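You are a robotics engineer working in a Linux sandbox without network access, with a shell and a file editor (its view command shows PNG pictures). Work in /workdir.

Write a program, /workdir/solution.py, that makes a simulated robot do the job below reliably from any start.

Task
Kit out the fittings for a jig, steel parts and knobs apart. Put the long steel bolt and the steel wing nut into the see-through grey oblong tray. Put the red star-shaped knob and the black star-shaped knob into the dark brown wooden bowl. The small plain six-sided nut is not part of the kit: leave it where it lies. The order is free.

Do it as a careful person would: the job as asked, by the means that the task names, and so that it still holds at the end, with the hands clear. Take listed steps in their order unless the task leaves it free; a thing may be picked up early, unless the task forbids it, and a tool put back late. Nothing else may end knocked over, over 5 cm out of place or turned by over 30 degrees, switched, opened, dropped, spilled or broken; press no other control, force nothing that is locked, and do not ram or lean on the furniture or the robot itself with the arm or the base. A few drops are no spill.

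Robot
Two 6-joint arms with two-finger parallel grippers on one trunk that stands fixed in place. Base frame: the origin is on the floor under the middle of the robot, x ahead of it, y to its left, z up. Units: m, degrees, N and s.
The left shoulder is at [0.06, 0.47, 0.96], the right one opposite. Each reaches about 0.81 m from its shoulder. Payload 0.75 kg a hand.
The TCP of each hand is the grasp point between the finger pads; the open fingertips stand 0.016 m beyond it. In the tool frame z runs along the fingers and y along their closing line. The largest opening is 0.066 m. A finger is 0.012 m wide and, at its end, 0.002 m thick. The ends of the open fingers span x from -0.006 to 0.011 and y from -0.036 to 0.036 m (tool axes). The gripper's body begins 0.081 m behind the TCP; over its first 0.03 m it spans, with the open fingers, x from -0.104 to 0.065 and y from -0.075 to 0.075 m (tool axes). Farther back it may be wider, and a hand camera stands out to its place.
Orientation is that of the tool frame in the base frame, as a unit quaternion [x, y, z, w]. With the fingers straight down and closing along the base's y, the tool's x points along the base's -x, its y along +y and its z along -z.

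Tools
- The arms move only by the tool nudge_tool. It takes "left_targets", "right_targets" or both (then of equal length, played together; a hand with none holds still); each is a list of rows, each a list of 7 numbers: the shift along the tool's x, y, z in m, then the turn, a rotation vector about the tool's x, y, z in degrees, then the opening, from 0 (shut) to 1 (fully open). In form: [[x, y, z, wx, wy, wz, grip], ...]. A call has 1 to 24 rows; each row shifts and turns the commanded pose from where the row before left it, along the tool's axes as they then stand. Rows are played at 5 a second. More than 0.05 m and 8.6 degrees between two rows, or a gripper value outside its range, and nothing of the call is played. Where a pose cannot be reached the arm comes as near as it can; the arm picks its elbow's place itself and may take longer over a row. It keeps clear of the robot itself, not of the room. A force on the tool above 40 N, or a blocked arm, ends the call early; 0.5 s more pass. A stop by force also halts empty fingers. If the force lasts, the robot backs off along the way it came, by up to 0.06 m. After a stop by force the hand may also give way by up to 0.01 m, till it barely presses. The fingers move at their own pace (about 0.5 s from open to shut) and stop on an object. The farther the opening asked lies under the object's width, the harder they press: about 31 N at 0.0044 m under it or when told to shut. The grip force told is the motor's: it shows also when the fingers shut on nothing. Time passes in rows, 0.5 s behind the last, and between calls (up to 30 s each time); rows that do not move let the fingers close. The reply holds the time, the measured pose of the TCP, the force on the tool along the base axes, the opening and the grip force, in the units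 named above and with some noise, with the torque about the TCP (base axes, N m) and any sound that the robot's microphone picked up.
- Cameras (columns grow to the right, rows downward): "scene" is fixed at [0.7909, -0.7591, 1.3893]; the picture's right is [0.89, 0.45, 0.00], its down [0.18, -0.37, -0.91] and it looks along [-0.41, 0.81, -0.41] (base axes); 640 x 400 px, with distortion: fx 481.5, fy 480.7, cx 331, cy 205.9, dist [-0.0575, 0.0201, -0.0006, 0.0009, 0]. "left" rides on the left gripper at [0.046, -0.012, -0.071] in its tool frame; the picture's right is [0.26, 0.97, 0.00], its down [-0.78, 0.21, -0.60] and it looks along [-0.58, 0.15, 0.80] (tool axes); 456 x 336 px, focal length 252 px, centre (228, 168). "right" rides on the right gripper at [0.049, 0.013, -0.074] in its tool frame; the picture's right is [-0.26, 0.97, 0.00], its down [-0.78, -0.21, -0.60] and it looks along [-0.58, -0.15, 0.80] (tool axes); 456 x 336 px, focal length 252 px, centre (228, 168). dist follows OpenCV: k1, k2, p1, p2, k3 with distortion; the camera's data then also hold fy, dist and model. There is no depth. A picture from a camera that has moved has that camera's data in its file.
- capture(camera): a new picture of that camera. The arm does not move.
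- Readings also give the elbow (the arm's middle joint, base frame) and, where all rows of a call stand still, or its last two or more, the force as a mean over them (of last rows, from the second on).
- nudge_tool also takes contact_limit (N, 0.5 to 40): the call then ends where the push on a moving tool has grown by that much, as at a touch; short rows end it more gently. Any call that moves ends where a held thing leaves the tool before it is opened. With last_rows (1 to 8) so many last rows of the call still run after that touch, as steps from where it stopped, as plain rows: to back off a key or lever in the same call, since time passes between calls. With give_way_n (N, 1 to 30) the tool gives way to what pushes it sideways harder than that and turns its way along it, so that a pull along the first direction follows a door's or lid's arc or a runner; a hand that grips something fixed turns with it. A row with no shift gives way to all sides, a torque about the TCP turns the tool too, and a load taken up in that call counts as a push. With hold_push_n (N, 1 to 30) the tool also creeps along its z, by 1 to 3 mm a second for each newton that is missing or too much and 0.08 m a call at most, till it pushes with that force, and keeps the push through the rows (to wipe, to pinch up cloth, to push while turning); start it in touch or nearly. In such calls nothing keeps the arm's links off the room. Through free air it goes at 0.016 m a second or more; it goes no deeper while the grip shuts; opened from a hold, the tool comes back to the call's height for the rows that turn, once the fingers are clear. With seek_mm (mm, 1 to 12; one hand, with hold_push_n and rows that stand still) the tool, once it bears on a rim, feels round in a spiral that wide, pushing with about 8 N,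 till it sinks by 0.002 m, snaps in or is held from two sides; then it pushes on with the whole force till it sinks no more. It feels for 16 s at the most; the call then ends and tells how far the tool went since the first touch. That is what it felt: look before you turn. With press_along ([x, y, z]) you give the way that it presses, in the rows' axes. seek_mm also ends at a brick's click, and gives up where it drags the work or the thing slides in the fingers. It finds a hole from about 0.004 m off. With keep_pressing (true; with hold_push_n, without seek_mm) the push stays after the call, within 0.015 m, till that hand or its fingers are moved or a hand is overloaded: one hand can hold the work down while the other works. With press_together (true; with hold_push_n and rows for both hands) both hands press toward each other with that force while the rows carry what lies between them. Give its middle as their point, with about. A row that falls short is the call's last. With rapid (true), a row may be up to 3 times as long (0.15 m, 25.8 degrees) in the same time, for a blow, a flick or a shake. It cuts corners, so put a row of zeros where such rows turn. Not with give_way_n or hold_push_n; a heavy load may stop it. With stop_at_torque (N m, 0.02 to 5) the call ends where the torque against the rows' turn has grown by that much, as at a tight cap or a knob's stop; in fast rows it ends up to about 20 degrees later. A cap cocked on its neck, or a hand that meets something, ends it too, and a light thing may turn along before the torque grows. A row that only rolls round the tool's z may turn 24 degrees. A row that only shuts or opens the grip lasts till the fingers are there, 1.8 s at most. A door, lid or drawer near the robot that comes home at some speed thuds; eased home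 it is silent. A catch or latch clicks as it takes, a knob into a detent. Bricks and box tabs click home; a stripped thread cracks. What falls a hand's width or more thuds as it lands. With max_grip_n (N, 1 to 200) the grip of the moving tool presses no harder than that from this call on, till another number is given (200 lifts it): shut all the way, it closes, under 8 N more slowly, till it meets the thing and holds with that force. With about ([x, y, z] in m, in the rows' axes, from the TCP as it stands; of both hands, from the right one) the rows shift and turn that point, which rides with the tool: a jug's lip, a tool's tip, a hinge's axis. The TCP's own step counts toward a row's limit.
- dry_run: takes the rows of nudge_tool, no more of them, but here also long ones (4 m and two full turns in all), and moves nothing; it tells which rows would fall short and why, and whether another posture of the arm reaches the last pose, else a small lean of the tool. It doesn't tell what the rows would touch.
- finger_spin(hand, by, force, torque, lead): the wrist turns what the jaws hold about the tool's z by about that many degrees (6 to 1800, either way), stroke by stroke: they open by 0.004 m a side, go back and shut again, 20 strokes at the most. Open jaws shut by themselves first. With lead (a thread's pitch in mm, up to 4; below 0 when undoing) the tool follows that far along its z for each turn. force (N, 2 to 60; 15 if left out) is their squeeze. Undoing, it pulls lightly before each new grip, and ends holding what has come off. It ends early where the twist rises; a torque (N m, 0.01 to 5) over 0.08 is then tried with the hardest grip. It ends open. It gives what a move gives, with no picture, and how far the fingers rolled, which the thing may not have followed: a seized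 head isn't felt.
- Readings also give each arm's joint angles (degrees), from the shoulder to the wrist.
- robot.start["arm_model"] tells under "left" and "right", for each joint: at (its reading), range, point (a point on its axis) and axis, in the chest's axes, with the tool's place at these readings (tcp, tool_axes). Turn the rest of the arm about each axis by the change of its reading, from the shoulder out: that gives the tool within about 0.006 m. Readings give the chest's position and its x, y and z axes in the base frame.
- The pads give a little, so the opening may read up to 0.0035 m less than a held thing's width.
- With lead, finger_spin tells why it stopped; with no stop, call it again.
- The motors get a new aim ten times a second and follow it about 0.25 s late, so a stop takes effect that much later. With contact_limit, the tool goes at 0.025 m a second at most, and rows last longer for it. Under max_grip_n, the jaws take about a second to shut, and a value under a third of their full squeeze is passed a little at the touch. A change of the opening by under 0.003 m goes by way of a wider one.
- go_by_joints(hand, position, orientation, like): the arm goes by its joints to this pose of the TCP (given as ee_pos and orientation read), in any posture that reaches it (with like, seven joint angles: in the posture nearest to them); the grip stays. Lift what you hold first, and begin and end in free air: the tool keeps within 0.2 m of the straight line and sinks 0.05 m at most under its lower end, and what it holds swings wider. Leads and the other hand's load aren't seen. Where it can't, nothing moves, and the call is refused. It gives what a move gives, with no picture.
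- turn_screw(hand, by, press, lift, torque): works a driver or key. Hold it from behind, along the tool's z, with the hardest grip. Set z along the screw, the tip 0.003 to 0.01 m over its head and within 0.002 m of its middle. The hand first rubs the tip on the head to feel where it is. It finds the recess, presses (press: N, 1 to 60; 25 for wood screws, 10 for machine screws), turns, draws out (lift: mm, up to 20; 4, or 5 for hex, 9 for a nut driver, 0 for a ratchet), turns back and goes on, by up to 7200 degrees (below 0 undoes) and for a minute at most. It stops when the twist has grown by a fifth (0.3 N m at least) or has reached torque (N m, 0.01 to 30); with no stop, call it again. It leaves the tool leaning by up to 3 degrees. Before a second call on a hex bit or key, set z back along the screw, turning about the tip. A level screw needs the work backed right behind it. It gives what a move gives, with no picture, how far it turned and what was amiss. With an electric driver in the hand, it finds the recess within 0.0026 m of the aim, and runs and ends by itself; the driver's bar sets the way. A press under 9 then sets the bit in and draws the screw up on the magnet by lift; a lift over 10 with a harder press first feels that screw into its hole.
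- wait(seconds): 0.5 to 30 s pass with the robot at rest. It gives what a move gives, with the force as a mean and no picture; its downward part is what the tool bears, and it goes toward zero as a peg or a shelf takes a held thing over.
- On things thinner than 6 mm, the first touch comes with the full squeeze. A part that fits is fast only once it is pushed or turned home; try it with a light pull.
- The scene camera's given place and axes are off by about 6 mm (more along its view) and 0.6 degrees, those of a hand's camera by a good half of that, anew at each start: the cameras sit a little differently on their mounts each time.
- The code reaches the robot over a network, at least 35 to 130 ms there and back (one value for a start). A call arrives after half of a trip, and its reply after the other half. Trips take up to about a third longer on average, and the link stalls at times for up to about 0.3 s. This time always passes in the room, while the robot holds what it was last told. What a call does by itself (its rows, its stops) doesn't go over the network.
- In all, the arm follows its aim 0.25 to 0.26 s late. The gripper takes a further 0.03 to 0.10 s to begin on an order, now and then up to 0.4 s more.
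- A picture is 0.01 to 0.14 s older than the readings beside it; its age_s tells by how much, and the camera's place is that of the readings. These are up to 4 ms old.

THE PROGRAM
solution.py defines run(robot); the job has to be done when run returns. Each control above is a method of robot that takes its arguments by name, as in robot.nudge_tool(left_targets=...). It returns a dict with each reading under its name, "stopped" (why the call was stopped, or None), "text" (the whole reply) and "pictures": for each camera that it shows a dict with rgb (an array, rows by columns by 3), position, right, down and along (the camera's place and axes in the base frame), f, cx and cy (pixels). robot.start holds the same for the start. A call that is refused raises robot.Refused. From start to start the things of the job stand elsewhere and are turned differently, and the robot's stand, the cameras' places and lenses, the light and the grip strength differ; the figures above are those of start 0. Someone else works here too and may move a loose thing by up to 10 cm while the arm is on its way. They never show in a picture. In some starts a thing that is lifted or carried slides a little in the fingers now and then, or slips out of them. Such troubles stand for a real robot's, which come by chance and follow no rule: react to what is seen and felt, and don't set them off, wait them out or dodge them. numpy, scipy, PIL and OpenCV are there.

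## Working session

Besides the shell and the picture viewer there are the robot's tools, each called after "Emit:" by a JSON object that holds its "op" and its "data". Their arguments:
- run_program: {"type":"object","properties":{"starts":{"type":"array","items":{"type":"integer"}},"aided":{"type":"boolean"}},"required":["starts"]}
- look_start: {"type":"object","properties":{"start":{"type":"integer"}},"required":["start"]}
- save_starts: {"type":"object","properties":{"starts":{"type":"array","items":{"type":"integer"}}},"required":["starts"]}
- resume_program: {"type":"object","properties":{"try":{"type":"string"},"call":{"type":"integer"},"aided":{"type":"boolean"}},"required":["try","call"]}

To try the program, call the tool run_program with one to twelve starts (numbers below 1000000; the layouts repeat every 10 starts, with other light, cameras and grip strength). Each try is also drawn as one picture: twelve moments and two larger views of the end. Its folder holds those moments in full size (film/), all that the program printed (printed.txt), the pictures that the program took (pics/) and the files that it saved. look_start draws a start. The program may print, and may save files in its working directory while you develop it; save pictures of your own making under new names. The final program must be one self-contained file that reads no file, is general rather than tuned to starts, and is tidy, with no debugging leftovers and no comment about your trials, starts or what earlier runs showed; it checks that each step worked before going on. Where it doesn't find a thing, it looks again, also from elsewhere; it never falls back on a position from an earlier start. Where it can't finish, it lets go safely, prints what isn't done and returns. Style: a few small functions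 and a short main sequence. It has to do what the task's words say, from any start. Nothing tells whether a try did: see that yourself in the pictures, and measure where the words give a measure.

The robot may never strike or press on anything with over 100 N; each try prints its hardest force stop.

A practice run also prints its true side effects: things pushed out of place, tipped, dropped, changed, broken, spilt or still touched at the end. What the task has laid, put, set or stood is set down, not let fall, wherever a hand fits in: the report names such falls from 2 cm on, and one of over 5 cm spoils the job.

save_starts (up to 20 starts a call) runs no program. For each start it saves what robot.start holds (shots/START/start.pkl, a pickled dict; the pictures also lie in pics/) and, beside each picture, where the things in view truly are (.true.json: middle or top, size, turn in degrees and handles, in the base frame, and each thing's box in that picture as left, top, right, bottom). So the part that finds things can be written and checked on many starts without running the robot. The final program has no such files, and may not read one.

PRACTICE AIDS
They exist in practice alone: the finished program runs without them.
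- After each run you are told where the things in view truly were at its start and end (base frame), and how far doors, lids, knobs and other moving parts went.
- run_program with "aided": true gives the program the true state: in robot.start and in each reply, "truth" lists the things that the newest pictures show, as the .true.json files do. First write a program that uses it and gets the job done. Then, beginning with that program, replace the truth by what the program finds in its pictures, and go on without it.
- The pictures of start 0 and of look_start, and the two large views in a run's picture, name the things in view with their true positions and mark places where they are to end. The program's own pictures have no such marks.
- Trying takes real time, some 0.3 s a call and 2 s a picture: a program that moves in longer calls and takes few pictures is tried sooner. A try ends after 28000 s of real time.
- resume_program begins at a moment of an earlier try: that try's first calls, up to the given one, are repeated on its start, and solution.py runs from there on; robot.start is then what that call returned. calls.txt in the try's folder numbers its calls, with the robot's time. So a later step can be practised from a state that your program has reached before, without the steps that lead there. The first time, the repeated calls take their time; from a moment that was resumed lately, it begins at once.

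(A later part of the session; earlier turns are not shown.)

View /workdir/v/a.png

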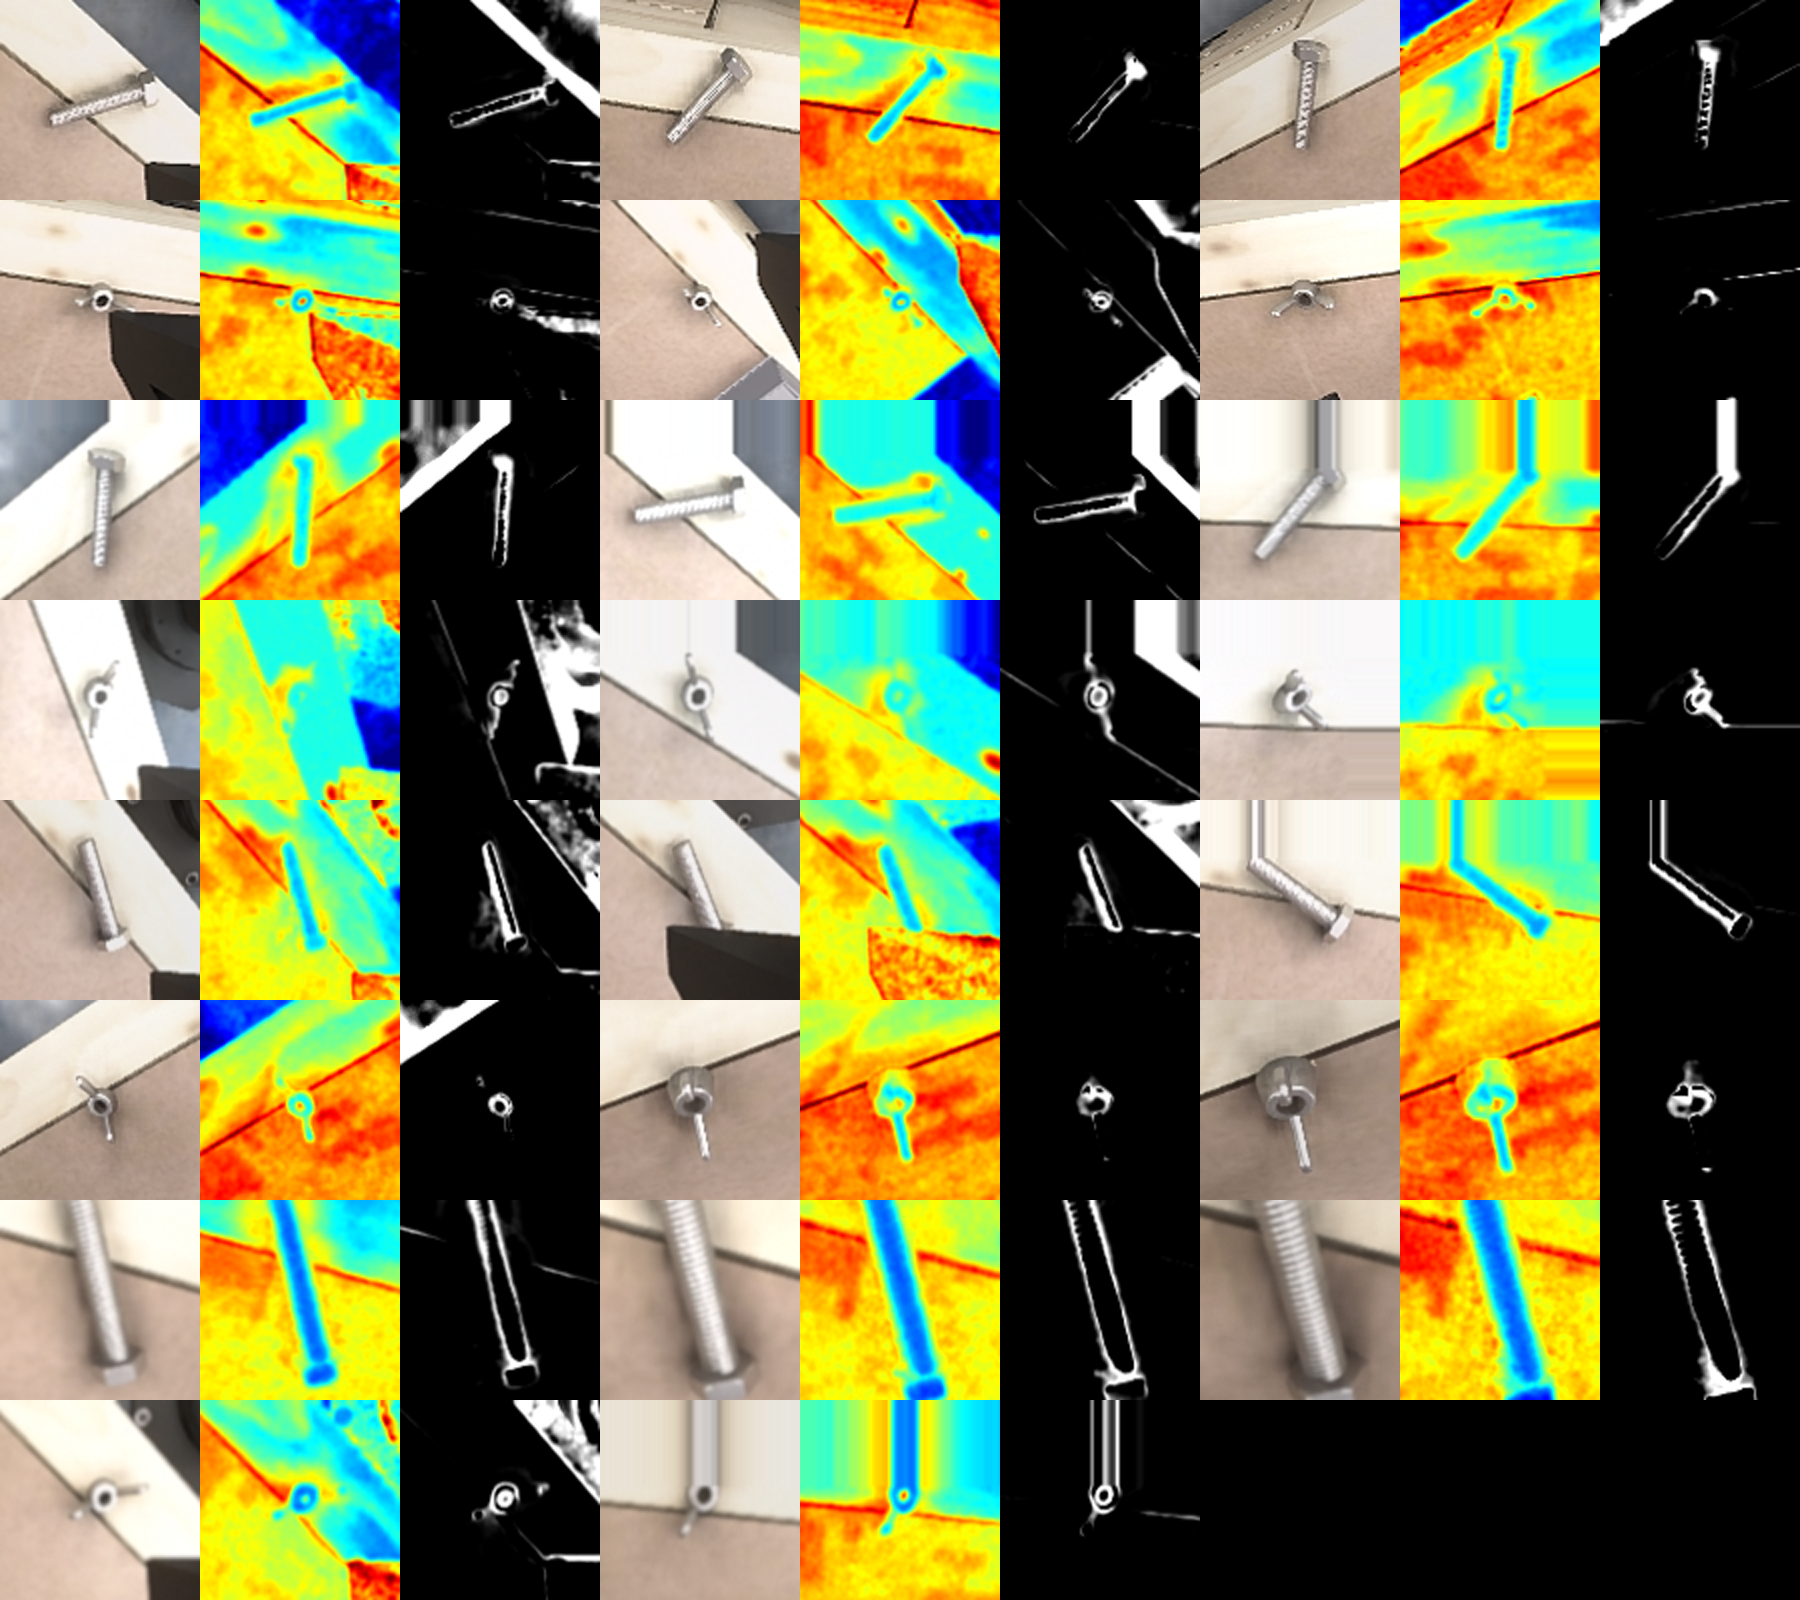

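```bash
cd /workdir && ls && wc -l src/*.py && cat build.sh final.sh && cat x8.py x7.py x6.py
```

```text
H.pkl
ba.py
ba2.py
ba3.py
build.sh
cov.py
cov2.py
dev_across.py
dev_drop.py
dev_edge.py
dev_log.py
dev_resume.py
dev_search.py
dev_shift.py
dev_swing.py
e1.py
e10.py
e11.py
e12.py
e13.py
e2.py
e3.py
e4.py
e5.py
e6.py
e7.py
e8.py
e9.py
ends.py
f1.py
f2.py
final.sh
final_v1.py
final_v2.py
final_v3.py
grey0.pkl
grey1.pkl
kin.py
lg.py
lst.py
m3.py
m4.py
m5.py
m6.py
m7.py
m8.py
mc0.pkl
mc101.pkl
mc101.txt
mc102.pkl
mc102.txt
mc2.pkl
mc3.pkl
mm.py
mont.py
mont2.py
o0.txt
o0_old.txt
o1.txt
o1_old.txt
p1.py
p10.py
p2.py
p3.py
p4.py
p5.py
p6.py
p7.py
p8.py
p9.py
pics
q1.py
q2.py
q3.py
q4.py
q5.py
q6.py
q7.py
q8.py
q9.py
r1.py
r2.py
r3.py
r4.py
r5.py
r6.py
r7.py
r8.py
r9.py
replay.py
runs
s1.py
s2.py
shots
solution.py
src
src_bak12
src_bak14
src_bak20
src_bak23
src_bak27
src_bak32
src_old
start0
t_collect.py
v
x1.py
x2.py
x2a.txt
x2b.txt
x3.py
x4.py
x5.py
x6.py
x7.py
x8.py
  333 src/a_core.py
  126 src/b_calib.py
  237 src/c_see.py
  175 src/d_bench.py
  217 src/e_job.py
 1088 total
cat src/*.py dev_log.py > solution.py; python3 -c "import solution"
cat src/*.py | grep -v '^ *DEBUG(' > solution.py
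from x7 import *
ramp,local_median,disc=g['ramp'],g['local_median'],g['disc']
def pale(view):
    light,warmth,redness=view.tones(); size=view.focal*0.035/(view.camera[2,3]-.93+0.03)
    top=cv2.dilate(local_median(light,100,size),disc(int(size/3)))
    return ramp(top-light,.03,.15)*ramp(warmth-redness,-.03,-.07)
if __name__=='__main__':
  rows=[]
  for s in (75,70,73,69):
    B,T,gr,V=edge_case(s)
    for n in ('bolt','wing nut'):
        vs=[v for v in V if v.call<gr.get(n,1e9) and g['contrast'](T[n],v)[1]>.6 and v.pixel_size(T[n].position)<.0016]
        vs=sorted(vs,key=lambda v:-min(v.project(T[n].middle())[1],50))[:3]; row=[]
        for v in vs:
            l,w,r=v.tones(); c=tuple(map(float,v.project(T[n].middle())))
            y=cv2.applyColorMap(np.uint8(np.clip(128+(w-r+.05)*128/.12,0,255)),cv2.COLORMAP_JET); im=np.uint8(np.dstack([pale(v)*255]*3))
            row+=[cv2.resize(cv2.getRectSubPix(np.ascontiguousarray(x),(100,100),c),(200,200),interpolation=cv2.INTER_CUBIC) for x in (v.rgb[...,::-1],y,im)]
        while len(row)<9: row.append(np.zeros((200,200,3),np.uint8))
        rows.append(np.hstack(row))
  cv2.imwrite('v/a.png',np.vstack(rows))
from x2 import *
import re
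def edge_case(s):
    d=f'036_start{s}'; B=bench(d); txt=open(f'runs/{d}/printed.txt').read()
    for name in g['KINDS']:
        if name not in B.things: B.notice(name,B.views)
    laid={m[2]:(int(m[1]),np.array(m[3].split(),float)) for m in re.finditer(r'\[(\d+) \d+s\] LAID ([a-z ]+) \[(.*?)\]',txt)}
    t0=max(c for c,_ in laid.values()); gr={}
    for m in re.finditer(r'\[(\d+) \d+s\]  gripped ([a-z ]+) ',txt):
        if int(m[1])>t0: gr.setdefault(m[2],int(m[1]))
    T={n:g['Thing'](n,g['KINDS'][n][1][0],p) for n,(c,p) in laid.items()}
    V=[v for v in later(B,range(t0,t0+170))]
    return B,T,gr,V
if __name__=='__main__':
  rows=[]
  for s in (75,70,73,69):
    B,T,gr,V=edge_case(s)
    for n in ('bolt','wing nut'):
        vs=[v for v in V if v.call<gr.get(n,1e9) and g['contrast'](T[n],v)[1]>.6 and v.pixel_size(T[n].position)<.0016][:4]; row=[]
        for v in vs:
            a,t=g['evidence'](v,'steel'); im=np.uint8(np.dstack([a*255,a*255,a*255+(1-t)*80])); c=tuple(map(float,v.project(T[n].middle())))
            row+=[cv2.resize(cv2.getRectSubPix(np.ascontiguousarray(x),(100,100),c),(220,220),interpolation=cv2.INTER_CUBIC) for x in (v.rgb[...,::-1],im)]
        while len(row)<8: row.append(np.zeros((220,220,3),np.uint8))
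        rows.append(np.hstack(row))
  cv2.imwrite('v/a.png',np.vstack(rows))
from x2 import *
for d in SET[int(sys.argv[1])::4]:
    B=bench(d)
    for name in g['KINDS']:
        if name not in B.things: B.notice(name,B.views)
    print('==',d,'front %.3f'%B.front,{n:(*np.round(t.place[:2]*1000).astype(int).tolist(),round(float(t.score*min(t.seen,1)),2)) for n,t in B.things.items()},flush=True)
    strip=lambda p:B.bears(p) and p[0]<B.front+.012
    V=B.views+list(later(B))[:40]
    for k,vs in enumerate([B.views]+[[v] for v in V]):
        if k and not (vs[0].on_bench&(abs(vs[0].spots()[...,0]-B.front+.01)<.02)).sum()>300: continue
        for name in ('bolt','black knob','red knob','tray','bowl'):
            known=list(B.things.values()) if name=='bolt' else []
            for t in g['recognise'](g['kin'](name),vs,known,strip):
                if t.score*min(t.seen,1)>.42: print('   ',k,getattr(vs[0],'call',''),t.name,np.round(t.place[:3],3),'%.2f/%.1f'%(t.score,t.seen),flush=True)
```

```bash
cd /workdir && cat src/c_see.py
```

```text
# ---------------------------------------------------------------- shapes

def rings(*levels):
    """A body of revolution from (radius, height) pairs, in mm."""
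    points = []
    for radius, height in levels:
        angles = np.linspace(0, 2 * np.pi, max(12, int(radius * 0.8)), endpoint=False)
        points.append(np.c_[radius * np.cos(angles), radius * np.sin(angles), np.full_like(angles, height)])
    return np.vstack(points) / 1000


class Shape:
    """A thing in one way of lying, as convex parts. It is gripped at `grip`, closing along its y."""

    def __init__(self, parts, grip=(0, 0, 0), width=0, period=360, unseen=(), tipped=(0, 0, 0)):
        pose = frame(rotvec=np.radians(tipped))
        pose[2, 3] = -moved(pose, np.vstack([*parts, *unseen]))[:, 2].min()
        pose[:2, 3] = -moved(pose, np.array(grip) / 1000)[:2]
        self.parts = [moved(pose, part) for part in parts]
        self.points = moved(pose, np.vstack([*parts, *unseen]))
        self.grip, self.width, self.period = moved(pose, np.array(grip) / 1000), width / 1000, period
        self.middle = np.vstack(self.parts).mean(0)
        self.radius = np.linalg.norm(self.points[:, :2], axis=1).max()


BOLT = [rings((9.2, -23), (9.2, -15.5)), rings(*[(5, z) for z in np.linspace(-15.5, 35, 7)])]
WING = np.array([[x, y, z] for x, z in [(4, 2), (4, 10), (13, 18), (17, 19), (19, 15), (14, 7)]
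                 for y in (-1.2, 1.2)]) / 1000
WING_NUT = [rings((7.5, 0), (6, 10)), WING, WING * [-1, 1, 1]]
STAR = [rings((19, 0), (20, 4), (20, 10), (18, 14), (10, 14))]
STUD_AND_POINTS = [rings((4, 20), (4, 30), (4, 40)), rings((23, 2), (23, 12))]
KNOB = [Shape(STAR, (0, 0, 30), 8, period=0, unseen=STUD_AND_POINTS),
        Shape(STAR, (0, 0, 7), 43, unseen=STUD_AND_POINTS, tipped=(0, 120, 0))]
TRAY = np.array([[*point, z] for point in grid((-0.09, 0.09), (-0.05, 0.05), step=0.007)
                 for z in ([0, 0.002] if abs(point[0]) < 0.089 and abs(point[1]) < 0.049 else [0, 0.035])])
BOWL = rings((33, 0), (50, 12), (63, 28), (70, 42), (73, 55), (68, 55), (65, 42), (58, 29), (53, 22), (47, 16),
             (41, 11), (34, 7), (26, 6), (18, 6), (10, 6), (2, 6))

# For each thing: what it looks like, and its ways of lying.
KINDS = {
    "tray": ("grey", [Shape([TRAY], period=180)]),
    "bowl": ("brown", [Shape([BOWL], period=0)]),
    "red knob": ("red", KNOB),
    "black knob": ("black", KNOB),
    "bolt": ("steel", [Shape(BOLT, width=10, tipped=(0, 93, 0))]),
    "wing nut": ("steel", [Shape(WING_NUT, (0, 0, 6), 13, period=180),
                           Shape(WING_NUT, (0, 0, 6), 13, tipped=(105, 0, 0))]),
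    "nut": ("steel", [Shape([rings((9, 0), (9, 8))], period=0)]),
}

# For each container: the height of its floor, and where in it things may be set down.
ROOM = {"tray": (0.002, grid((-0.054, 0.054), (-0.012, 0.012), (0, 0), step=0.018)),
        "bowl": (0.01, rings((22, 0), (29, 0), (36, 0)))}


class Thing:
    """A thing at a place (x, y, turn and height over the bench), with how well the views bear that out."""

    def __init__(self, name, shape, place):
        self.name, self.shape, self.place = name, shape, np.array(place, float)
        self.pose = frame((*self.place[:2], BENCH + self.place[3]), (0, 0, self.place[2]))
        self.position = self.pose[:3, 3]
        self.gain = self.score = self.seen = 0.0

    def points(self):
        return moved(self.pose, self.shape.points)

    def middle(self):
        return moved(self.pose, self.shape.middle)

    def covers(self, point, margin=0.0):
        outline = cv2.convexHull(self.points()[:, :2].astype(np.float32))
        return cv2.pointPolygonTest(outline, (float(point[0]), float(point[1])), True) > margin

    def shifted(self, shift):
        return Thing(self.name, self.shape, self.place + [shift[0], shift[1], 0, 0])


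# ---------------------------------------------------------------- recognition

def ramp(value, low, high):
    return np.clip((value - low) / (high - low), 0, 1)


def local_median(image, scale, size):
    coded = np.clip(128 + image * scale, 0, 255).astype(np.uint8)
    return (cv2.medianBlur(coded, int(np.clip(size, 15, 121)) | 1) - 127.5) / scale


def brown(view):
    light, warmth, redness = view.tones()
    return ramp(warmth + 0.15 * light, 0.0, 0.1) * ramp(redness, 0.6, 0.4) * ramp(light, -0.1, -0.3), True


def red(view):
    return ramp(view.tones()[2], 0.3, 0.6), cv2.erode(brown(view)[0], disc(2)) < 0.5


def black(view):
    """Dark and without tint. A glossy face may shine grey, which counts too where it lies amid the bowl's brown."""
    (light, warmth, _), wood = view.tones(), brown(view)[0]
    outlines, _ = cv2.findContours(np.uint8(wood > 0.5), cv2.RETR_EXTERNAL, cv2.CHAIN_APPROX_SIMPLE)
    dark = np.maximum(ramp(light, -0.5, -0.85), cv2.drawContours(np.zeros_like(wood), outlines, -1, 1, cv2.FILLED))
    return dark * ramp(warmth + 0.18 * light, -0.11, -0.21), cv2.erode(wood, disc(2)) < 0.5


def grey(view):
    """Cooler than the bench; that cannot be told against the bowl or the bench's pale edging, nor in a glare."""
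    (light, warmth, _), past_edging = view.tones(), view.spots()[..., 0] > view.arm.bench_front
    telling = past_edging & (cv2.dilate(brown(view)[0], disc(2)) < 0.5) & (view.log()[..., 0] < np.log(242))
    return ramp(warmth, -0.13, -0.21) * ramp(light, -0.9, -0.6), telling


def steel(view):
    """Steel mirrors the room, so it is whatever differs from the bench or the tray around it."""
    (light, warmth, _), size = view.tones(), view.focal * 0.035 / (view.camera[2, 3] - BENCH + 0.03)
    ground_light, ground_warmth = local_median(light, 100, size), local_median(warmth, 250, size)
    tint = np.where(ground_warmth < -0.12, warmth - ground_warmth, np.minimum(warmth - ground_warmth, 0))
    amount = ramp(np.hypot((light - ground_light) / 0.5, tint / 0.14), 0, 1)
    return amount, (ground_light > -0.85) & (ground_warmth < 0.16)


LOOKS = {"brown": brown, "red": red, "black": black, "grey": grey, "steel": steel}


def red_peeps_out(bowl, view):
    """Whether any red shows in the bowl's mouth: the red knob may lie all but hidden under the other."""
    mouth = view.silhouette([moved(bowl.pose, rings((60, 55)))]) * view.free
    return np.count_nonzero(red(view)[0] * mouth > 0.6) > 2


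def evidence(view, look):
    """For each pixel, how much it has this look (0 to 1), and whether it can tell."""
    amount, telling = LOOKS[look](view)
    telling = (view.on_bench & telling).astype(np.float32)
    return (amount * telling).astype(np.float32), telling


def gain(thing, views):
    """The area of the thing's outline that has its look, less the area that has not."""
    total = 0.0
    for view in views:
        amount, telling = evidence(view, KINDS[thing.name][0])
        outlines = [cv2.convexHull((view.project(moved(thing.pose, part)) * 8).astype(np.int32))
                    for part in thing.shape.parts]
        corners = np.vstack(outlines)[:, 0] // 8
        (left, top), (right, bottom) = np.maximum(corners.min(0), 0), np.maximum(corners.max(0) + 2, 0)
        window = np.s_[top:bottom, left:right]
        votes = (2 * amount[window] - telling[window]) * view.areas[window]
        if votes.size:
            mask = np.zeros(votes.shape, np.uint8)
            for outline in outlines:
                cv2.fillConvexPoly(mask, outline - np.int32([left * 8, top * 8]), 1, shift=3)
            total += votes[mask > 0].sum()
    return total


def contrast(thing, view):
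    """How far the thing's outline stands out from its surround, and the share of it that is in view."""
    amount, telling = evidence(view, KINDS[thing.name][0])
    parts, pixel = [moved(thing.pose, part) for part in thing.shape.parts], view.pixel_size(thing.position)
    inside = view.silhouette(parts)
    away = cv2.distanceTransform(1 - inside, cv2.DIST_L2, 3) * pixel
    inside, around = inside * telling, ((away > 0.003 + pixel) & (away < 0.010 + pixel)) * telling
    hull = cv2.convexHull(view.project(np.vstack(parts)).astype(np.float32))
    shown = cv2.fillConvexPoly(np.zeros_like(telling), hull.astype(np.int32), 1) * telling
    return ((amount * inside).sum() / (inside.sum() + 1) - (amount * around).sum() / (around.sum() + 1),
            min(1.0, shown.sum() / (cv2.contourArea(hull) + 1)))


def settle(thing, views, reach):
    """Shift and turn the thing, by steps from `reach` down, to where it fits the views best."""
    thing = Thing(thing.name, thing.shape, thing.place)
    thing.gain = gain(thing, views)
    ways = np.diag([1, 1, 1 / thing.shape.radius, 0])[:3 if thing.shape.period else 2]
    for _ in range(60):
        before = thing
        for way in np.vstack([ways, -ways]):
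            trial = Thing(thing.name, thing.shape, thing.place + way * reach)
            trial.gain = gain(trial, views)
            thing = trial if trial.gain > thing.gain else thing
        reach /= 2 if thing is before else 1
        if reach < 0.0004:
            break
    contrasts, shares = np.array([contrast(thing, view) for view in views]).T
    thing.score, thing.seen = contrasts @ shares / (shares.sum() + 1e-6), shares.sum()
    return thing


def kin(name):
    """The things that have the same look as this one."""
    return [other for other in KINDS if KINDS[other][0] == KINDS[name][0]]


def blobs(name, views, known, height, allowed):
    """Allowed places that have the thing's look, other than on the known things; the most often seen first."""
    shape, found = min((KINDS[other][1][0] for other in kin(name)), key=lambda shape: shape.radius), []
    for view in views:
        taken = cv2.dilate(view.silhouette([thing.points() for thing in known]), disc(3))
        solid = cv2.morphologyEx((evidence(view, KINDS[name][0])[0] > 0.5) * (1 - taken), cv2.MORPH_CLOSE, disc(1))
        _, _, stats, middles = cv2.connectedComponentsWithStats(solid)
        for area, spot in zip(stats[1:, 4], view.ground(middles[1:], height + shape.middle[2])):
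            area = area * (view.pixel_size(spot) / shape.radius) ** 2
            if area > 0.5 and view.pixel_size(spot) < max(0.002, shape.radius / 20) and allowed(spot):
                found.append((min(area, 2), spot))
    spots, apart = [], max(0.02, 0.6 * shape.radius)
    for _, spot in sorted(found, key=lambda blob: -sum(
            area / (1 + np.linalg.norm(blob[1] - other) / apart) ** 4 for area, other in found)):
        if all(np.linalg.norm(spot - other) > apart for other in spots):
            spots.append(spot)
    return spots[:12]


def identify(names, spot, views, height):
    """Which of the named things, lying how, explains best what the nearest views show at the spot."""
    views = sorted((view for view in views if view.shows(spot)), key=lambda view: view.pixel_size(spot))[:3]
    fits = []
    for name in names:
        for rank, shape in enumerate(KINDS[name][1] if views else []):
            trials = [Thing(name, shape, (*(spot - moved(frame(rotvec=(0, 0, turn)), shape.middle))[:2], turn, height))
                      for turn in np.radians(np.arange(0, shape.period or 1, 20))]
            for trial in sorted(trials, key=lambda trial: -gain(trial, views))[:3]:
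                fit = settle(trial, views, shape.radius / 5)
                fits.append((fit.gain - (0.1 * abs(fit.gain) if rank else 0), fit))
    return max(fits, key=lambda fit: fit[0])[1] if fits else None


def recognise(names, views, known, allowed, height=0.0, guesses=()):
    """What the views show of the named things, which have one look, in allowed places; the clearest first."""
    spots = [*guesses, *blobs(names[0], views, known, height, allowed)]
    fits, found = [identify(names, spot, views, height) for spot in spots], []
    for thing in sorted(filter(None, fits), key=lambda thing: -thing.gain):
        if allowed(thing.position) and not any(other.covers(thing.position, -0.004) for other in known + found):
            found.append(thing)
    return sorted(found, key=lambda thing: -thing.score * min(thing.seen, 1))
```

```bash
cd /workdir && cat src/a_core.py src/b_calib.py
```

```text
"""Kit out a jig: the bolt and the wing nut go into the tray, the two star knobs into the bowl.

Both hand cameras survey the bench. Their overlapping views give the errors of the arms' readings, and the things are
found by fitting their shapes to the views. Each part is then gripped, set down in its container and seen to lie there.
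"""
import contextlib
import copy
import functools
import itertools

import cv2
import numpy as np
from scipy.optimize import least_squares
from scipy.spatial import KDTree
from scipy.spatial.transform import Rotation

JOB = {"bolt": "tray", "wing nut": "tray", "red knob": "bowl", "black knob": "bowl"}

BENCH = 0.93                                # height of the bench top; each arm measures its own offset
HIGH = BENCH + 0.22                         # height for surveying and resting
HOVER = 0.09                                # length of the way in to a grasp
OPEN, EMPTY, RELEASE = 0.066, 0.001, 0.018  # full opening; opening when shut on nothing; extra opening to let go
LINK, HAND = 0.303, 0.200                   # upper arm or forearm; wrist to TCP
EASY_STRETCH, FULL_STRETCH = 0.580, 0.604   # from shoulder to wrist
TIP_CORNERS = np.array([[0.0095, -0.033, 0.016], [0.0095, 0.033, 0.016]])

# Looks over an arm's own half of the bench: ahead, outward, and heading (inward), tilt and roll.
SURVEY = [(0.30, 0.35, 60, -10, 0), (0.35, 0.15, 30, 0, 0), (0.45, 0.20, 60, 20, -60), (0.54, 0.22, 40, 30, 30),
          (0.55, 0.35, 25, 20, 0), (0.55, 0.35, 0, 20, -60), (0.45, 0.38, 30, 0, -30), (0.40, 0.40, 0, -10, 0)]


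class Trouble(Exception):
    """A step did not work; the thing at hand is looked for and tried anew."""


class Lost(Trouble):
    """A thing was looked for all over the bench, in vain."""


# ---------------------------------------------------------------- geometry

def frame(position=(0, 0, 0), rotvec=(0, 0, 0)):
    pose = np.eye(4)
    pose[:3, :3] = cv2.Rodrigues(np.array(rotvec, float))[0]
    pose[:3, 3] = position
    return pose


def hand_pose(position, heading, tilt, roll=0):
    """Fingers down, tilted toward the heading, then rolled about their own axis."""
    pose = frame(position)
    pose[:3, :3] = Rotation.from_euler("ZYZ", [heading, 180 - tilt, roll], degrees=True).as_matrix()
    return pose


def moved(pose, points):
    return points @ pose[:3, :3].T + pose[:3, 3]


def hinge(axis, point, angle):
    pose = frame(rotvec=axis * angle)
    pose[:3, 3] = point - pose[:3, :3] @ point
    return pose


def turn_between(start, goal):
    return Rotation.from_matrix(start[:3, :3].T @ goal[:3, :3]).as_rotvec()


def twist(start, goal):
    return np.r_[(goal - start)[:3, 3], start[:3, :3] @ turn_between(start, goal)]


def between(start, goal, count=12):
    """Poses along the straight way."""
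    turn, shift = turn_between(start, goal), (goal - start)[:3, 3]
    return [frame(shift * share) @ start @ frame(rotvec=turn * share) for share in np.linspace(0, 1, count)]


def grid(*spans, step=0.008):
    """Points that fill a box."""
    axes = [np.linspace(low, high, int(np.ceil((high - low) / step)) + 1) for low, high in spans]
    return np.stack(np.meshgrid(*axes, indexing="ij"), -1).reshape(-1, len(spans))


def disc(radius):
    return cv2.getStructuringElement(cv2.MORPH_ELLIPSE, (2 * radius + 1,) * 2)


def fingers(opening):
    """The two fingers as point clouds in the tool frame."""
    slices = [(0.016, 0.006, 0.002)] + [(0.016 - d, 0.006 + 0.34 * d, 0.002 + 0.42 * d)
                                        for d in (0.006, 0.012, 0.02, 0.03, 0.04, 0.05, 0.062)]
    finger = np.vstack([grid((0.003 - wide, 0.003 + wide), (opening / 2, opening / 2 + thick), (z, z))
                        for z, wide, thick in slices + [(-0.066, 0.027, 0.034)]])
    return finger * [1, -1, 1], finger


# Rail, camera, camera mount, housing and wrist, in the tool frame.
BODY = np.vstack([grid((-0.035, 0.035), (-0.075, 0.075), (-0.081, -0.081)),
                  grid((0.035, 0.056), (-0.025, 0.025), (-0.068, -0.068)),
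                  grid((0.065, 0.065), (-0.025, 0.025), (-0.1, -0.081)),
                  grid((-0.104, -0.035), (-0.03, 0.03), (-0.081, -0.081)),
                  grid((-0.04, 0.04), (-0.05, 0.05), (-0.24, -0.1), step=0.025)])


def hand_cloud(*openings):
    return np.vstack([BODY] + [finger for opening in openings for finger in fingers(opening)])


def tilt_of(pose):
    return np.degrees(np.arctan2(np.linalg.norm(pose[:2, 2]), -pose[2, 2]))


# ---------------------------------------------------------------- the arms

class Arm:
    """One arm, with the errors of its readings as measured from its own pictures."""

    # Joint offsets, camera shift, camera turn, base shift: how large each is expected to be.
    SPREAD = np.r_[np.radians([1, 1, 1, 3, 3, 3]), [0.004] * 3, np.radians([0.4] * 3), 0.006, 0.006, 0.01]
    # How far a soft joint trails its command, either way.
    PLAY = np.radians([0.1, 1.1, 0.45, 0.2, 0.35, 0.1])

    def __init__(self, robot, side):
        self.robot, self.side, self.reply = robot, side, robot.start
        self.model = robot.start["arm_model"][side]
        self.chest = np.array(robot.start["chest position"])
        self.shoulder = self.chest + self.model["point"][1]
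        self.outward = np.sign(self.shoulder[1])
        self.errors, self.slack = np.zeros(len(self.SPREAD)), np.zeros(6)
        self.mount = np.linalg.inv(self.read_pose()) @ camera_frame(robot.start["pictures"][side])
        self.tips = self.bench_colour = self.bench_front = None
        self.grip, self.load, self.source = OPEN, None, None    # what it holds, and the pose it was taken in
        self.blocked = []                                       # places that the wrist could not get to

    def reading(self, name):
        return self.reply[f"{self.side}_{name}"]

    def read_pose(self):
        return frame(self.reading("ee_pos"), Rotation.from_quat(self.reading("orientation")).as_rotvec())

    def joint_axes(self):
        chain, axes = frame(self.chest), []
        for axis, point, at, angle in zip(np.array(self.model["axis"]), np.array(self.model["point"]),
                                          self.model["at"], self.reading("joint angles")):
            if axis.any():
                axes.append((chain[:3, :3] @ axis, moved(chain, point)))
                chain = chain @ hinge(axis, point, np.radians(angle - at))
        return axes

    def corrected(self, read_pose, axes):
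        """Where the tool truly is when it is read at this pose."""
        chain = frame(self.errors[12:])
        for (axis, point), offset in zip(axes, self.errors):
            chain = chain @ hinge(axis, point, offset)
        return chain @ read_pose

    def pose(self):
        return self.corrected(self.read_pose(), self.joint_axes())

    def bearing(self, point):
        return np.degrees(np.arctan2(*(point - self.shoulder)[1::-1]))

    def wrist(self, pose):
        """The wrist's place as seen from the shoulder."""
        return pose[:3, 3] - HAND * pose[:3, 2] - self.shoulder - self.errors[12:]

    def stretch(self, pose):
        return np.linalg.norm(self.wrist(pose))

    def reaches(self, pose, limit=FULL_STRETCH):
        """Whether the pose is in reach, with the hand bent down from the forearm but not too far."""
        wrist = self.wrist(pose)
        stretch, out = np.linalg.norm(wrist), np.linalg.norm(wrist[:2])
        if stretch > limit:
            return False
        slope = np.arctan2(wrist[2], out) - np.arccos(stretch / (2 * LINK))
        along = np.r_[np.cos(slope) * wrist[:2] / out, np.sin(slope)] @ pose[:3, 2]
        under = np.r_[np.sin(slope) * wrist[:2] / out, -np.cos(slope)] @ pose[:3, 2]
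        return along > -0.5 and under > 0.2

    def raised(self, pose, height):
        """The pose at this height or over it, drawn back as far as the reach demands."""
        pose = pose.copy()
        pose[2, 3] = max(pose[2, 3], height)
        while self.stretch(pose) > EASY_STRETCH:
            pose[:2, 3] -= 0.005 * self.wrist(pose)[:2]
        return pose

    def forearm(self, pose):
        """Points along the forearm's lower edges."""
        wrist = self.wrist(pose)
        up = np.cross(np.cross(wrist, [0, 0, 1]), wrist)
        elbow = wrist / 2 + up / np.linalg.norm(up) * np.sqrt(max(0, LINK ** 2 - wrist @ wrist / 4))
        return np.vstack([self.shoulder + np.linspace(elbow, wrist, 30) + [0, side, -0.03] for side in (-0.035, 0.035)])

    def footprint(self, poses):
        """What the hand and the arm behind it cover in these poses, as seen from above."""
        arms = [np.linspace(self.shoulder, self.shoulder + self.wrist(pose), 20) + [0, side, 0]
                for pose in poses for side in (-0.04, 0.04)]
        return np.vstack(arms + [moved(pose, hand_cloud(OPEN)) for pose in poses])[:, :2]

    def rest_pose(self):
        return hand_pose((0.3, self.outward * 0.34, HIGH), 0, 0)

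    def look_pose(self, spot, distance, swing=0, least_tilt=0):
        """The steepest pose in easy reach that shows the spot just clear of the fingertips."""
        sight = moved(self.mount, distance * np.array([0, -0.33, 0.94]))
        poses = [hand_pose(spot, self.bearing(spot) + swing, tilt) @ frame(-sight) for tilt in range(least_tilt, 55, 5)]
        return next((pose for pose in poses if self.reaches(pose, EASY_STRETCH)), self.raised(poses[-1], 0))

    def play(self, rows):
        """Play the rows at the present grip; returns why they were stopped, if they were."""
        rows = [[*map(float, row), self.grip / OPEN] for row in rows]
        for first in range(0, len(rows), 24):
            try:
                self.reply = self.robot.nudge_tool(**{f"{self.side}_targets": rows[first:first + 24]})
            except self.robot.Refused as refusal:
                raise Trouble(f"a move was refused: {refusal}") from refusal
            if self.reply["stopped"]:
                break
        if self.load is not None and self.reading("opening") < EMPTY:
            self.load = None
            raise Trouble("it slipped out of the fingers")
        return self.reply["stopped"]

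    def set_grip(self, opening):
        self.grip = min(opening, OPEN)
        if self.play(np.zeros((3, 6))):     # a stop by force halts the fingers too
            self.play(np.zeros((3, 6)))

    def jacobian(self):
        tcp = self.read_pose()[:3, 3]
        return np.array([np.r_[np.cross(axis, tcp - point), axis] for axis, point in self.joint_axes()]).T

    def step(self, goal, stride):
        """One straight move by what is missing to the goal, and by the play of the joints that reverse."""
        missing, read = twist(self.pose(), goal), self.read_pose()[:3, :3]
        wanted = np.linalg.pinv(self.jacobian()) @ missing
        extra = (np.sign(wanted) * self.PLAY - self.slack) * np.minimum(abs(wanted) / 0.003, 1)
        shift, turn = (missing + self.jacobian() @ extra).reshape(2, 3) @ read
        count = int(max(np.linalg.norm(shift), 0.22 * np.linalg.norm(turn)) / stride) + 1
        stopped = self.play([np.r_[frame(rotvec=-turn * k / count)[:3, :3] @ shift, np.degrees(turn)] / count
                             for k in range(count)] + [np.zeros(6)])
        whole, left = np.array([missing, twist(self.pose(), goal)]) @ np.linalg.pinv(self.jacobian()).T
        self.slack = np.clip(self.slack + extra + left + np.where(abs(whole - left) > 0.03, whole, 0),
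                             -self.PLAY, self.PLAY)
        return stopped

    def go(self, goal, within=0.008, stride=0.03, tries=8):
        """Step till the hand is that near the goal, more slowly after a stop by force.

        A stretched arm is given more chances, since the friction of its joints reads as a great force on the tool.
        """
        stops = 0
        while tries:
            stopped = bool(self.step(goal, stride / min(1 + 2 * stops, 5)))
            stops, tries = stops + stopped, tries - (not stopped)
            DEBUG(f"   go {self.side} err {np.round((self.pose() - goal)[:3, 3] * 1000, 1)} turn {np.degrees(np.linalg.norm(turn_between(self.pose(), goal))):.1f} D {np.linalg.norm(self.wrist(goal)):.3f} F {self.reading('wrist_force')} open {self.reading('opening')} {self.reply['stopped'] or ''}")
            if stopped and stops > (8 if self.stretch(self.pose()) > EASY_STRETCH else 2):
                self.blocked.append(self.wrist(goal))
                raise Trouble(f"the {self.side} arm was stopped: {self.reply['stopped']}")
            if not stopped and np.linalg.norm((goal - self.pose())[:3, 3]) < within:
                return


# ---------------------------------------------------------------- pictures

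def camera_frame(picture):
    pose = frame(picture["position"])
    pose[:3, :3] = np.column_stack([picture["right"], picture["down"], picture["along"]])
    return pose


class View:
    """A picture from a hand's camera, and the way between its pixels and the room."""

    def __init__(self, arm, *other_arms):
        picture = arm.robot.capture(camera=arm.side)["pictures"][arm.side]
        self.arm, self.rgb, self.focal = arm, picture["rgb"], picture["f"]
        self.centre = np.array([picture["cx"], picture["cy"]]) - 0.5
        self.read_pose = camera_frame(picture) @ np.linalg.inv(arm.mount)
        self.axes, self.opening = arm.joint_axes(), arm.reading("opening")
        self.update()
        hands = self.silhouette([moved(self.tool, finger) for finger in fingers(self.opening)] + [
            moved(other.pose(), part) for other in other_arms for part in (BODY, *fingers(other.reading("opening")))])
        spots = self.spots()
        self.areas = np.minimum(self.pixel_size(spots), 0.004).astype(np.float32) ** 2
        self.free = cv2.dilate(hands, disc(12 if arm.tips is None else 4)) == 0
        self.on_bench = self.free & (abs(spots[..., 0] - 0.65) < 0.35) & (abs(spots[..., 1]) < 0.55)

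    def update(self):
        """Place the camera by the arm's errors as they are now known."""
        self.tool = self.arm.corrected(self.read_pose, self.axes)
        self.camera = self.tool @ self.arm.mount @ frame(self.arm.errors[6:9], self.arm.errors[9:12])

    def project(self, points):
        local = (points - self.camera[:3, 3]) @ self.camera[:3, :3]
        return self.centre + self.focal * local[..., :2] / np.maximum(local[..., 2:], 0.004)

    def ground(self, pixels, height=0.0):
        """Where the pixels' rays come down to this height over the bench."""
        flat = (pixels - self.centre) / self.focal
        rays = np.concatenate([flat, np.ones_like(flat[..., :1])], -1) @ self.camera[:3, :3].T
        return self.camera[:3, 3] + rays * (BENCH + height - self.camera[2, 3]) / np.minimum(rays[..., 2:], -0.01)

    def spots(self):
        """The place on the bench of each pixel."""
        return self.ground(np.stack(np.meshgrid(*map(np.arange, self.rgb.shape[1::-1])), -1))

    def pixel_size(self, point):
        return np.linalg.norm(point - self.camera[:3, 3], axis=-1) / self.focal

    def shows(self, point):
        column, row = np.round(self.project(point)).astype(int)
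        return 0 <= row < self.free.shape[0] and 0 <= column < self.free.shape[1] and self.free[row, column]

    def silhouette(self, parts):
        mask = np.zeros(self.rgb.shape[:2], np.uint8)
        for part in parts:
            ahead = part[(part - self.camera[:3, 3]) @ self.camera[:3, 2] > 0]
            if len(ahead):
                cv2.fillConvexPoly(mask, cv2.convexHull((self.project(ahead) * 8).astype(np.int32)), 1, shift=3)
        return mask

    def log(self):
        return np.log(cv2.GaussianBlur(self.rgb.astype(np.float32), (0, 0), 0.8) + 4)

    def tones(self):
        """Brightness, warmth (red over blue) and redness (red over green), against the bench's."""
        r, g, b = np.moveaxis(self.log() - self.arm.bench_colour, -1, 0)
        return (r + g + b) / 3, r - b, r - g

# ---------------------------------------------------------------- calibration

TEXEL = 0.0015
BENCH_GRID = np.stack(np.meshgrid(np.arange(0.24, 1.0, TEXEL), np.arange(-0.62, 0.62, TEXEL), [BENCH],
                                  indexing="ij"), -1)[:, :, 0].astype(np.float32)
DITHER = np.random.default_rng(0).normal(0, 0.001, BENCH_GRID.shape[:2]).astype(np.float32)


def find_tips(views):
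    """Pixels of the open fingertips' corners: the fingers are what stays dark in every picture."""
    brightest = np.max([view.rgb.mean(2) for view in views], 0).astype(np.float32)
    tips = []
    for corner, inward in zip(views[0].project(moved(views[0].tool, TIP_CORNERS)), (1, -1)):
        window = cv2.resize(cv2.getRectSubPix(brightest, (60, 60), tuple(corner)), None, fx=4, fy=4)
        rows, columns = np.nonzero(window < np.percentile(window, [3, 70]).mean())
        tip = np.argmax(inward * columns - rows)
        tips.append(corner + (np.array([columns[tip], rows[tip]]) + 0.5) / 4 - 30)
    return np.array(tips)


def bare_bench(view):
    """Where on the grid the view shows nothing but bench."""
    light, warmth, _ = view.tones()
    plain = (view.on_bench & (abs(warmth - 0.02) < 0.11) & (abs(light + 0.1) < 0.4)).astype(np.uint8)
    plain = cv2.erode(cv2.morphologyEx(plain, cv2.MORPH_CLOSE, disc(1)), disc(3))
    near = np.linalg.norm(BENCH_GRID - view.camera[:3, 3], axis=-1) < min(0.55, 3 * (view.camera[2, 3] - BENCH))
    return cv2.remap(plain, view.project(BENCH_GRID).astype(np.float32), None, cv2.INTER_NEAREST) * near


def extent(views):
    """Where the bare bench ends: at the front, to the right and to the left."""
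    bare, xs, ys = np.max([bare_bench(view) for view in views], 0), BENCH_GRID[:, 0, 0], BENCH_GRID[0, :, 1]
    before = xs[(bare[:, abs(ys) < 0.45].mean(1) < 0.3) & (xs < 0.5)]
    across = ys[bare[abs(xs - 0.6) < 0.15].mean(0) > 0.15]
    return before.max(initial=0.3), across.min(initial=-0.3), across.max(initial=0.3)


def flatten(view):
    """Keep with the view the bench's specks and scratches as they would look from straight above."""
    seen = bare_bench(view).astype(np.float32)
    flat = cv2.remap(view.tones()[0], view.project(BENCH_GRID).astype(np.float32), None, cv2.INTER_LINEAR) * seen
    fine, coarse = (cv2.GaussianBlur(flat, (0, 0), s) / (cv2.GaussianBlur(seen, (0, 0), s) + 1e-6) for s in (0.8, 4))
    view.grain = np.uint8(128 + 4200 * np.where(seen > 0, np.clip(fine - coarse, -0.03, 0.03), DITHER))
    view.usable, view.flattened_as = cv2.blur(seen, (33, 33)) > 0.85, copy.copy(view)


def match(one, other, search, half=16):
    """The same spots of the bench in two views, as pixels of each."""
    wide, pairs = half + search, []
    middles = np.argwhere((one.usable & other.usable)[wide:-wide:12, wide:-wide:12]) * 12 + wide
    for i, j in middles[::len(middles) // 40 + 1]:
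        fit = cv2.matchTemplate(other.grain[i - wide:i + wide + 1, j - wide:j + wide + 1],
                                one.grain[i - half:i + half + 1, j - half:j + half + 1], cv2.TM_CCOEFF_NORMED)
        _, best, _, (x, y) = cv2.minMaxLoc(fit)
        if best < 0.45 or min(x, y) == 0 or max(x, y) == 2 * search:
            continue
        before, after = fit[[y - 1, y], [x, x - 1]], fit[[y + 1, y], [x, x + 1]]
        shift = np.array([y, x]) - search + (after - before) / (4 * best - 2 * (before + after) + 1e-9)
        if cv2.circle(fit, (x, y), 5, 0, -1).max() < 0.8 * best:
            pairs.append([BENCH_GRID[i, j], BENCH_GRID[i, j] + np.r_[shift * TEXEL, 0]])
    if len(pairs) < 4:
        return []
    pairs = np.array(pairs)
    return [(one, other, one.flattened_as.project(pairs[:, 0]), other.flattened_as.project(pairs[:, 1]))]


def fit_errors(arms, views, matches, scale):
    """Set the arms' errors so that matched spots coincide and the fingertips are where they are seen."""
    views = [view for view in views if view.arm in arms]
    matches = [m for m in matches if m[0].arm in arms or m[1].arm in arms]

    def misfit(values):
        for arm, part in zip(arms, values.reshape(len(arms), -1)):
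            arm.errors = part * Arm.SPREAD
        for view in views:
            view.update()
        spots = np.concatenate([[[0, 0]]] + [np.vstack([other.project(one.ground(here)) - there,
                                                        one.project(other.ground(there)) - here])
                                             for one, other, here, there in matches]).ravel()
        softened = np.sign(spots) * scale * np.sqrt(np.log1p((spots / scale) ** 2))
        firsts = [next(view for view in views if view.arm is arm) for arm in arms]
        tips = [view.project(moved(view.tool, TIP_CORNERS)) - view.arm.tips for view in firsts]
        return np.r_[softened, 3 * np.ravel(tips), values]

    start = np.concatenate([arm.errors / Arm.SPREAD for arm in arms])
    misfit(least_squares(misfit, start, max_nfev=10, ftol=1e-4).x)


def calibrate(arms, views):
    """Measure the arms' errors from overlapping views, coarsely and then finely; returns the matches."""
    for arm in arms:
        arm.tips = find_tips([view for view in views if view.arm is arm])
    for search, scales in ((40, (10, 2)), (10, (0.7,))):
        for view in views:
            flatten(view)
        matches = [m for k, one in enumerate(views) for other in views[:k] for m in match(one, other, search)]
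        for scale in scales:
            fit_errors(arms, views, matches, scale)
    return matches


def refine(view, views, matches):
    """Add a new view to the calibration, which keeps it true in the posture at hand."""
    flatten(view)
    nearest = sorted(views, key=lambda other: -np.count_nonzero(view.usable & other.usable))[:4]
    found = [m for other in nearest for m in match(view, other, 8)]
    if found:
        views.append(view)
        matches += found
        fit_errors([view.arm], views, matches, 0.7)


def survey(arm):
    """Views of the arm's half of the bench, taken clear of what the first of them show at its side."""
    views = []
    for ahead, out, heading, tilt, roll in SURVEY:
        if len(views) >= 3:
            out = min(out, max(arm.outward * np.array(extent(views)[1:])) - 0.08)
        with contextlib.suppress(Trouble):      # a view from short of the pose serves too
            arm.go(hand_pose((ahead, arm.outward * out, HIGH), -arm.outward * heading, tilt, -arm.outward * roll), 0.03)
        views.append(View(arm))
        arm.bench_colour = np.median(np.vstack([view.log()[view.on_bench] for view in views]), 0)
    with contextlib.suppress(Trouble):
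        arm.go(arm.rest_pose(), 0.03)
    return views
```

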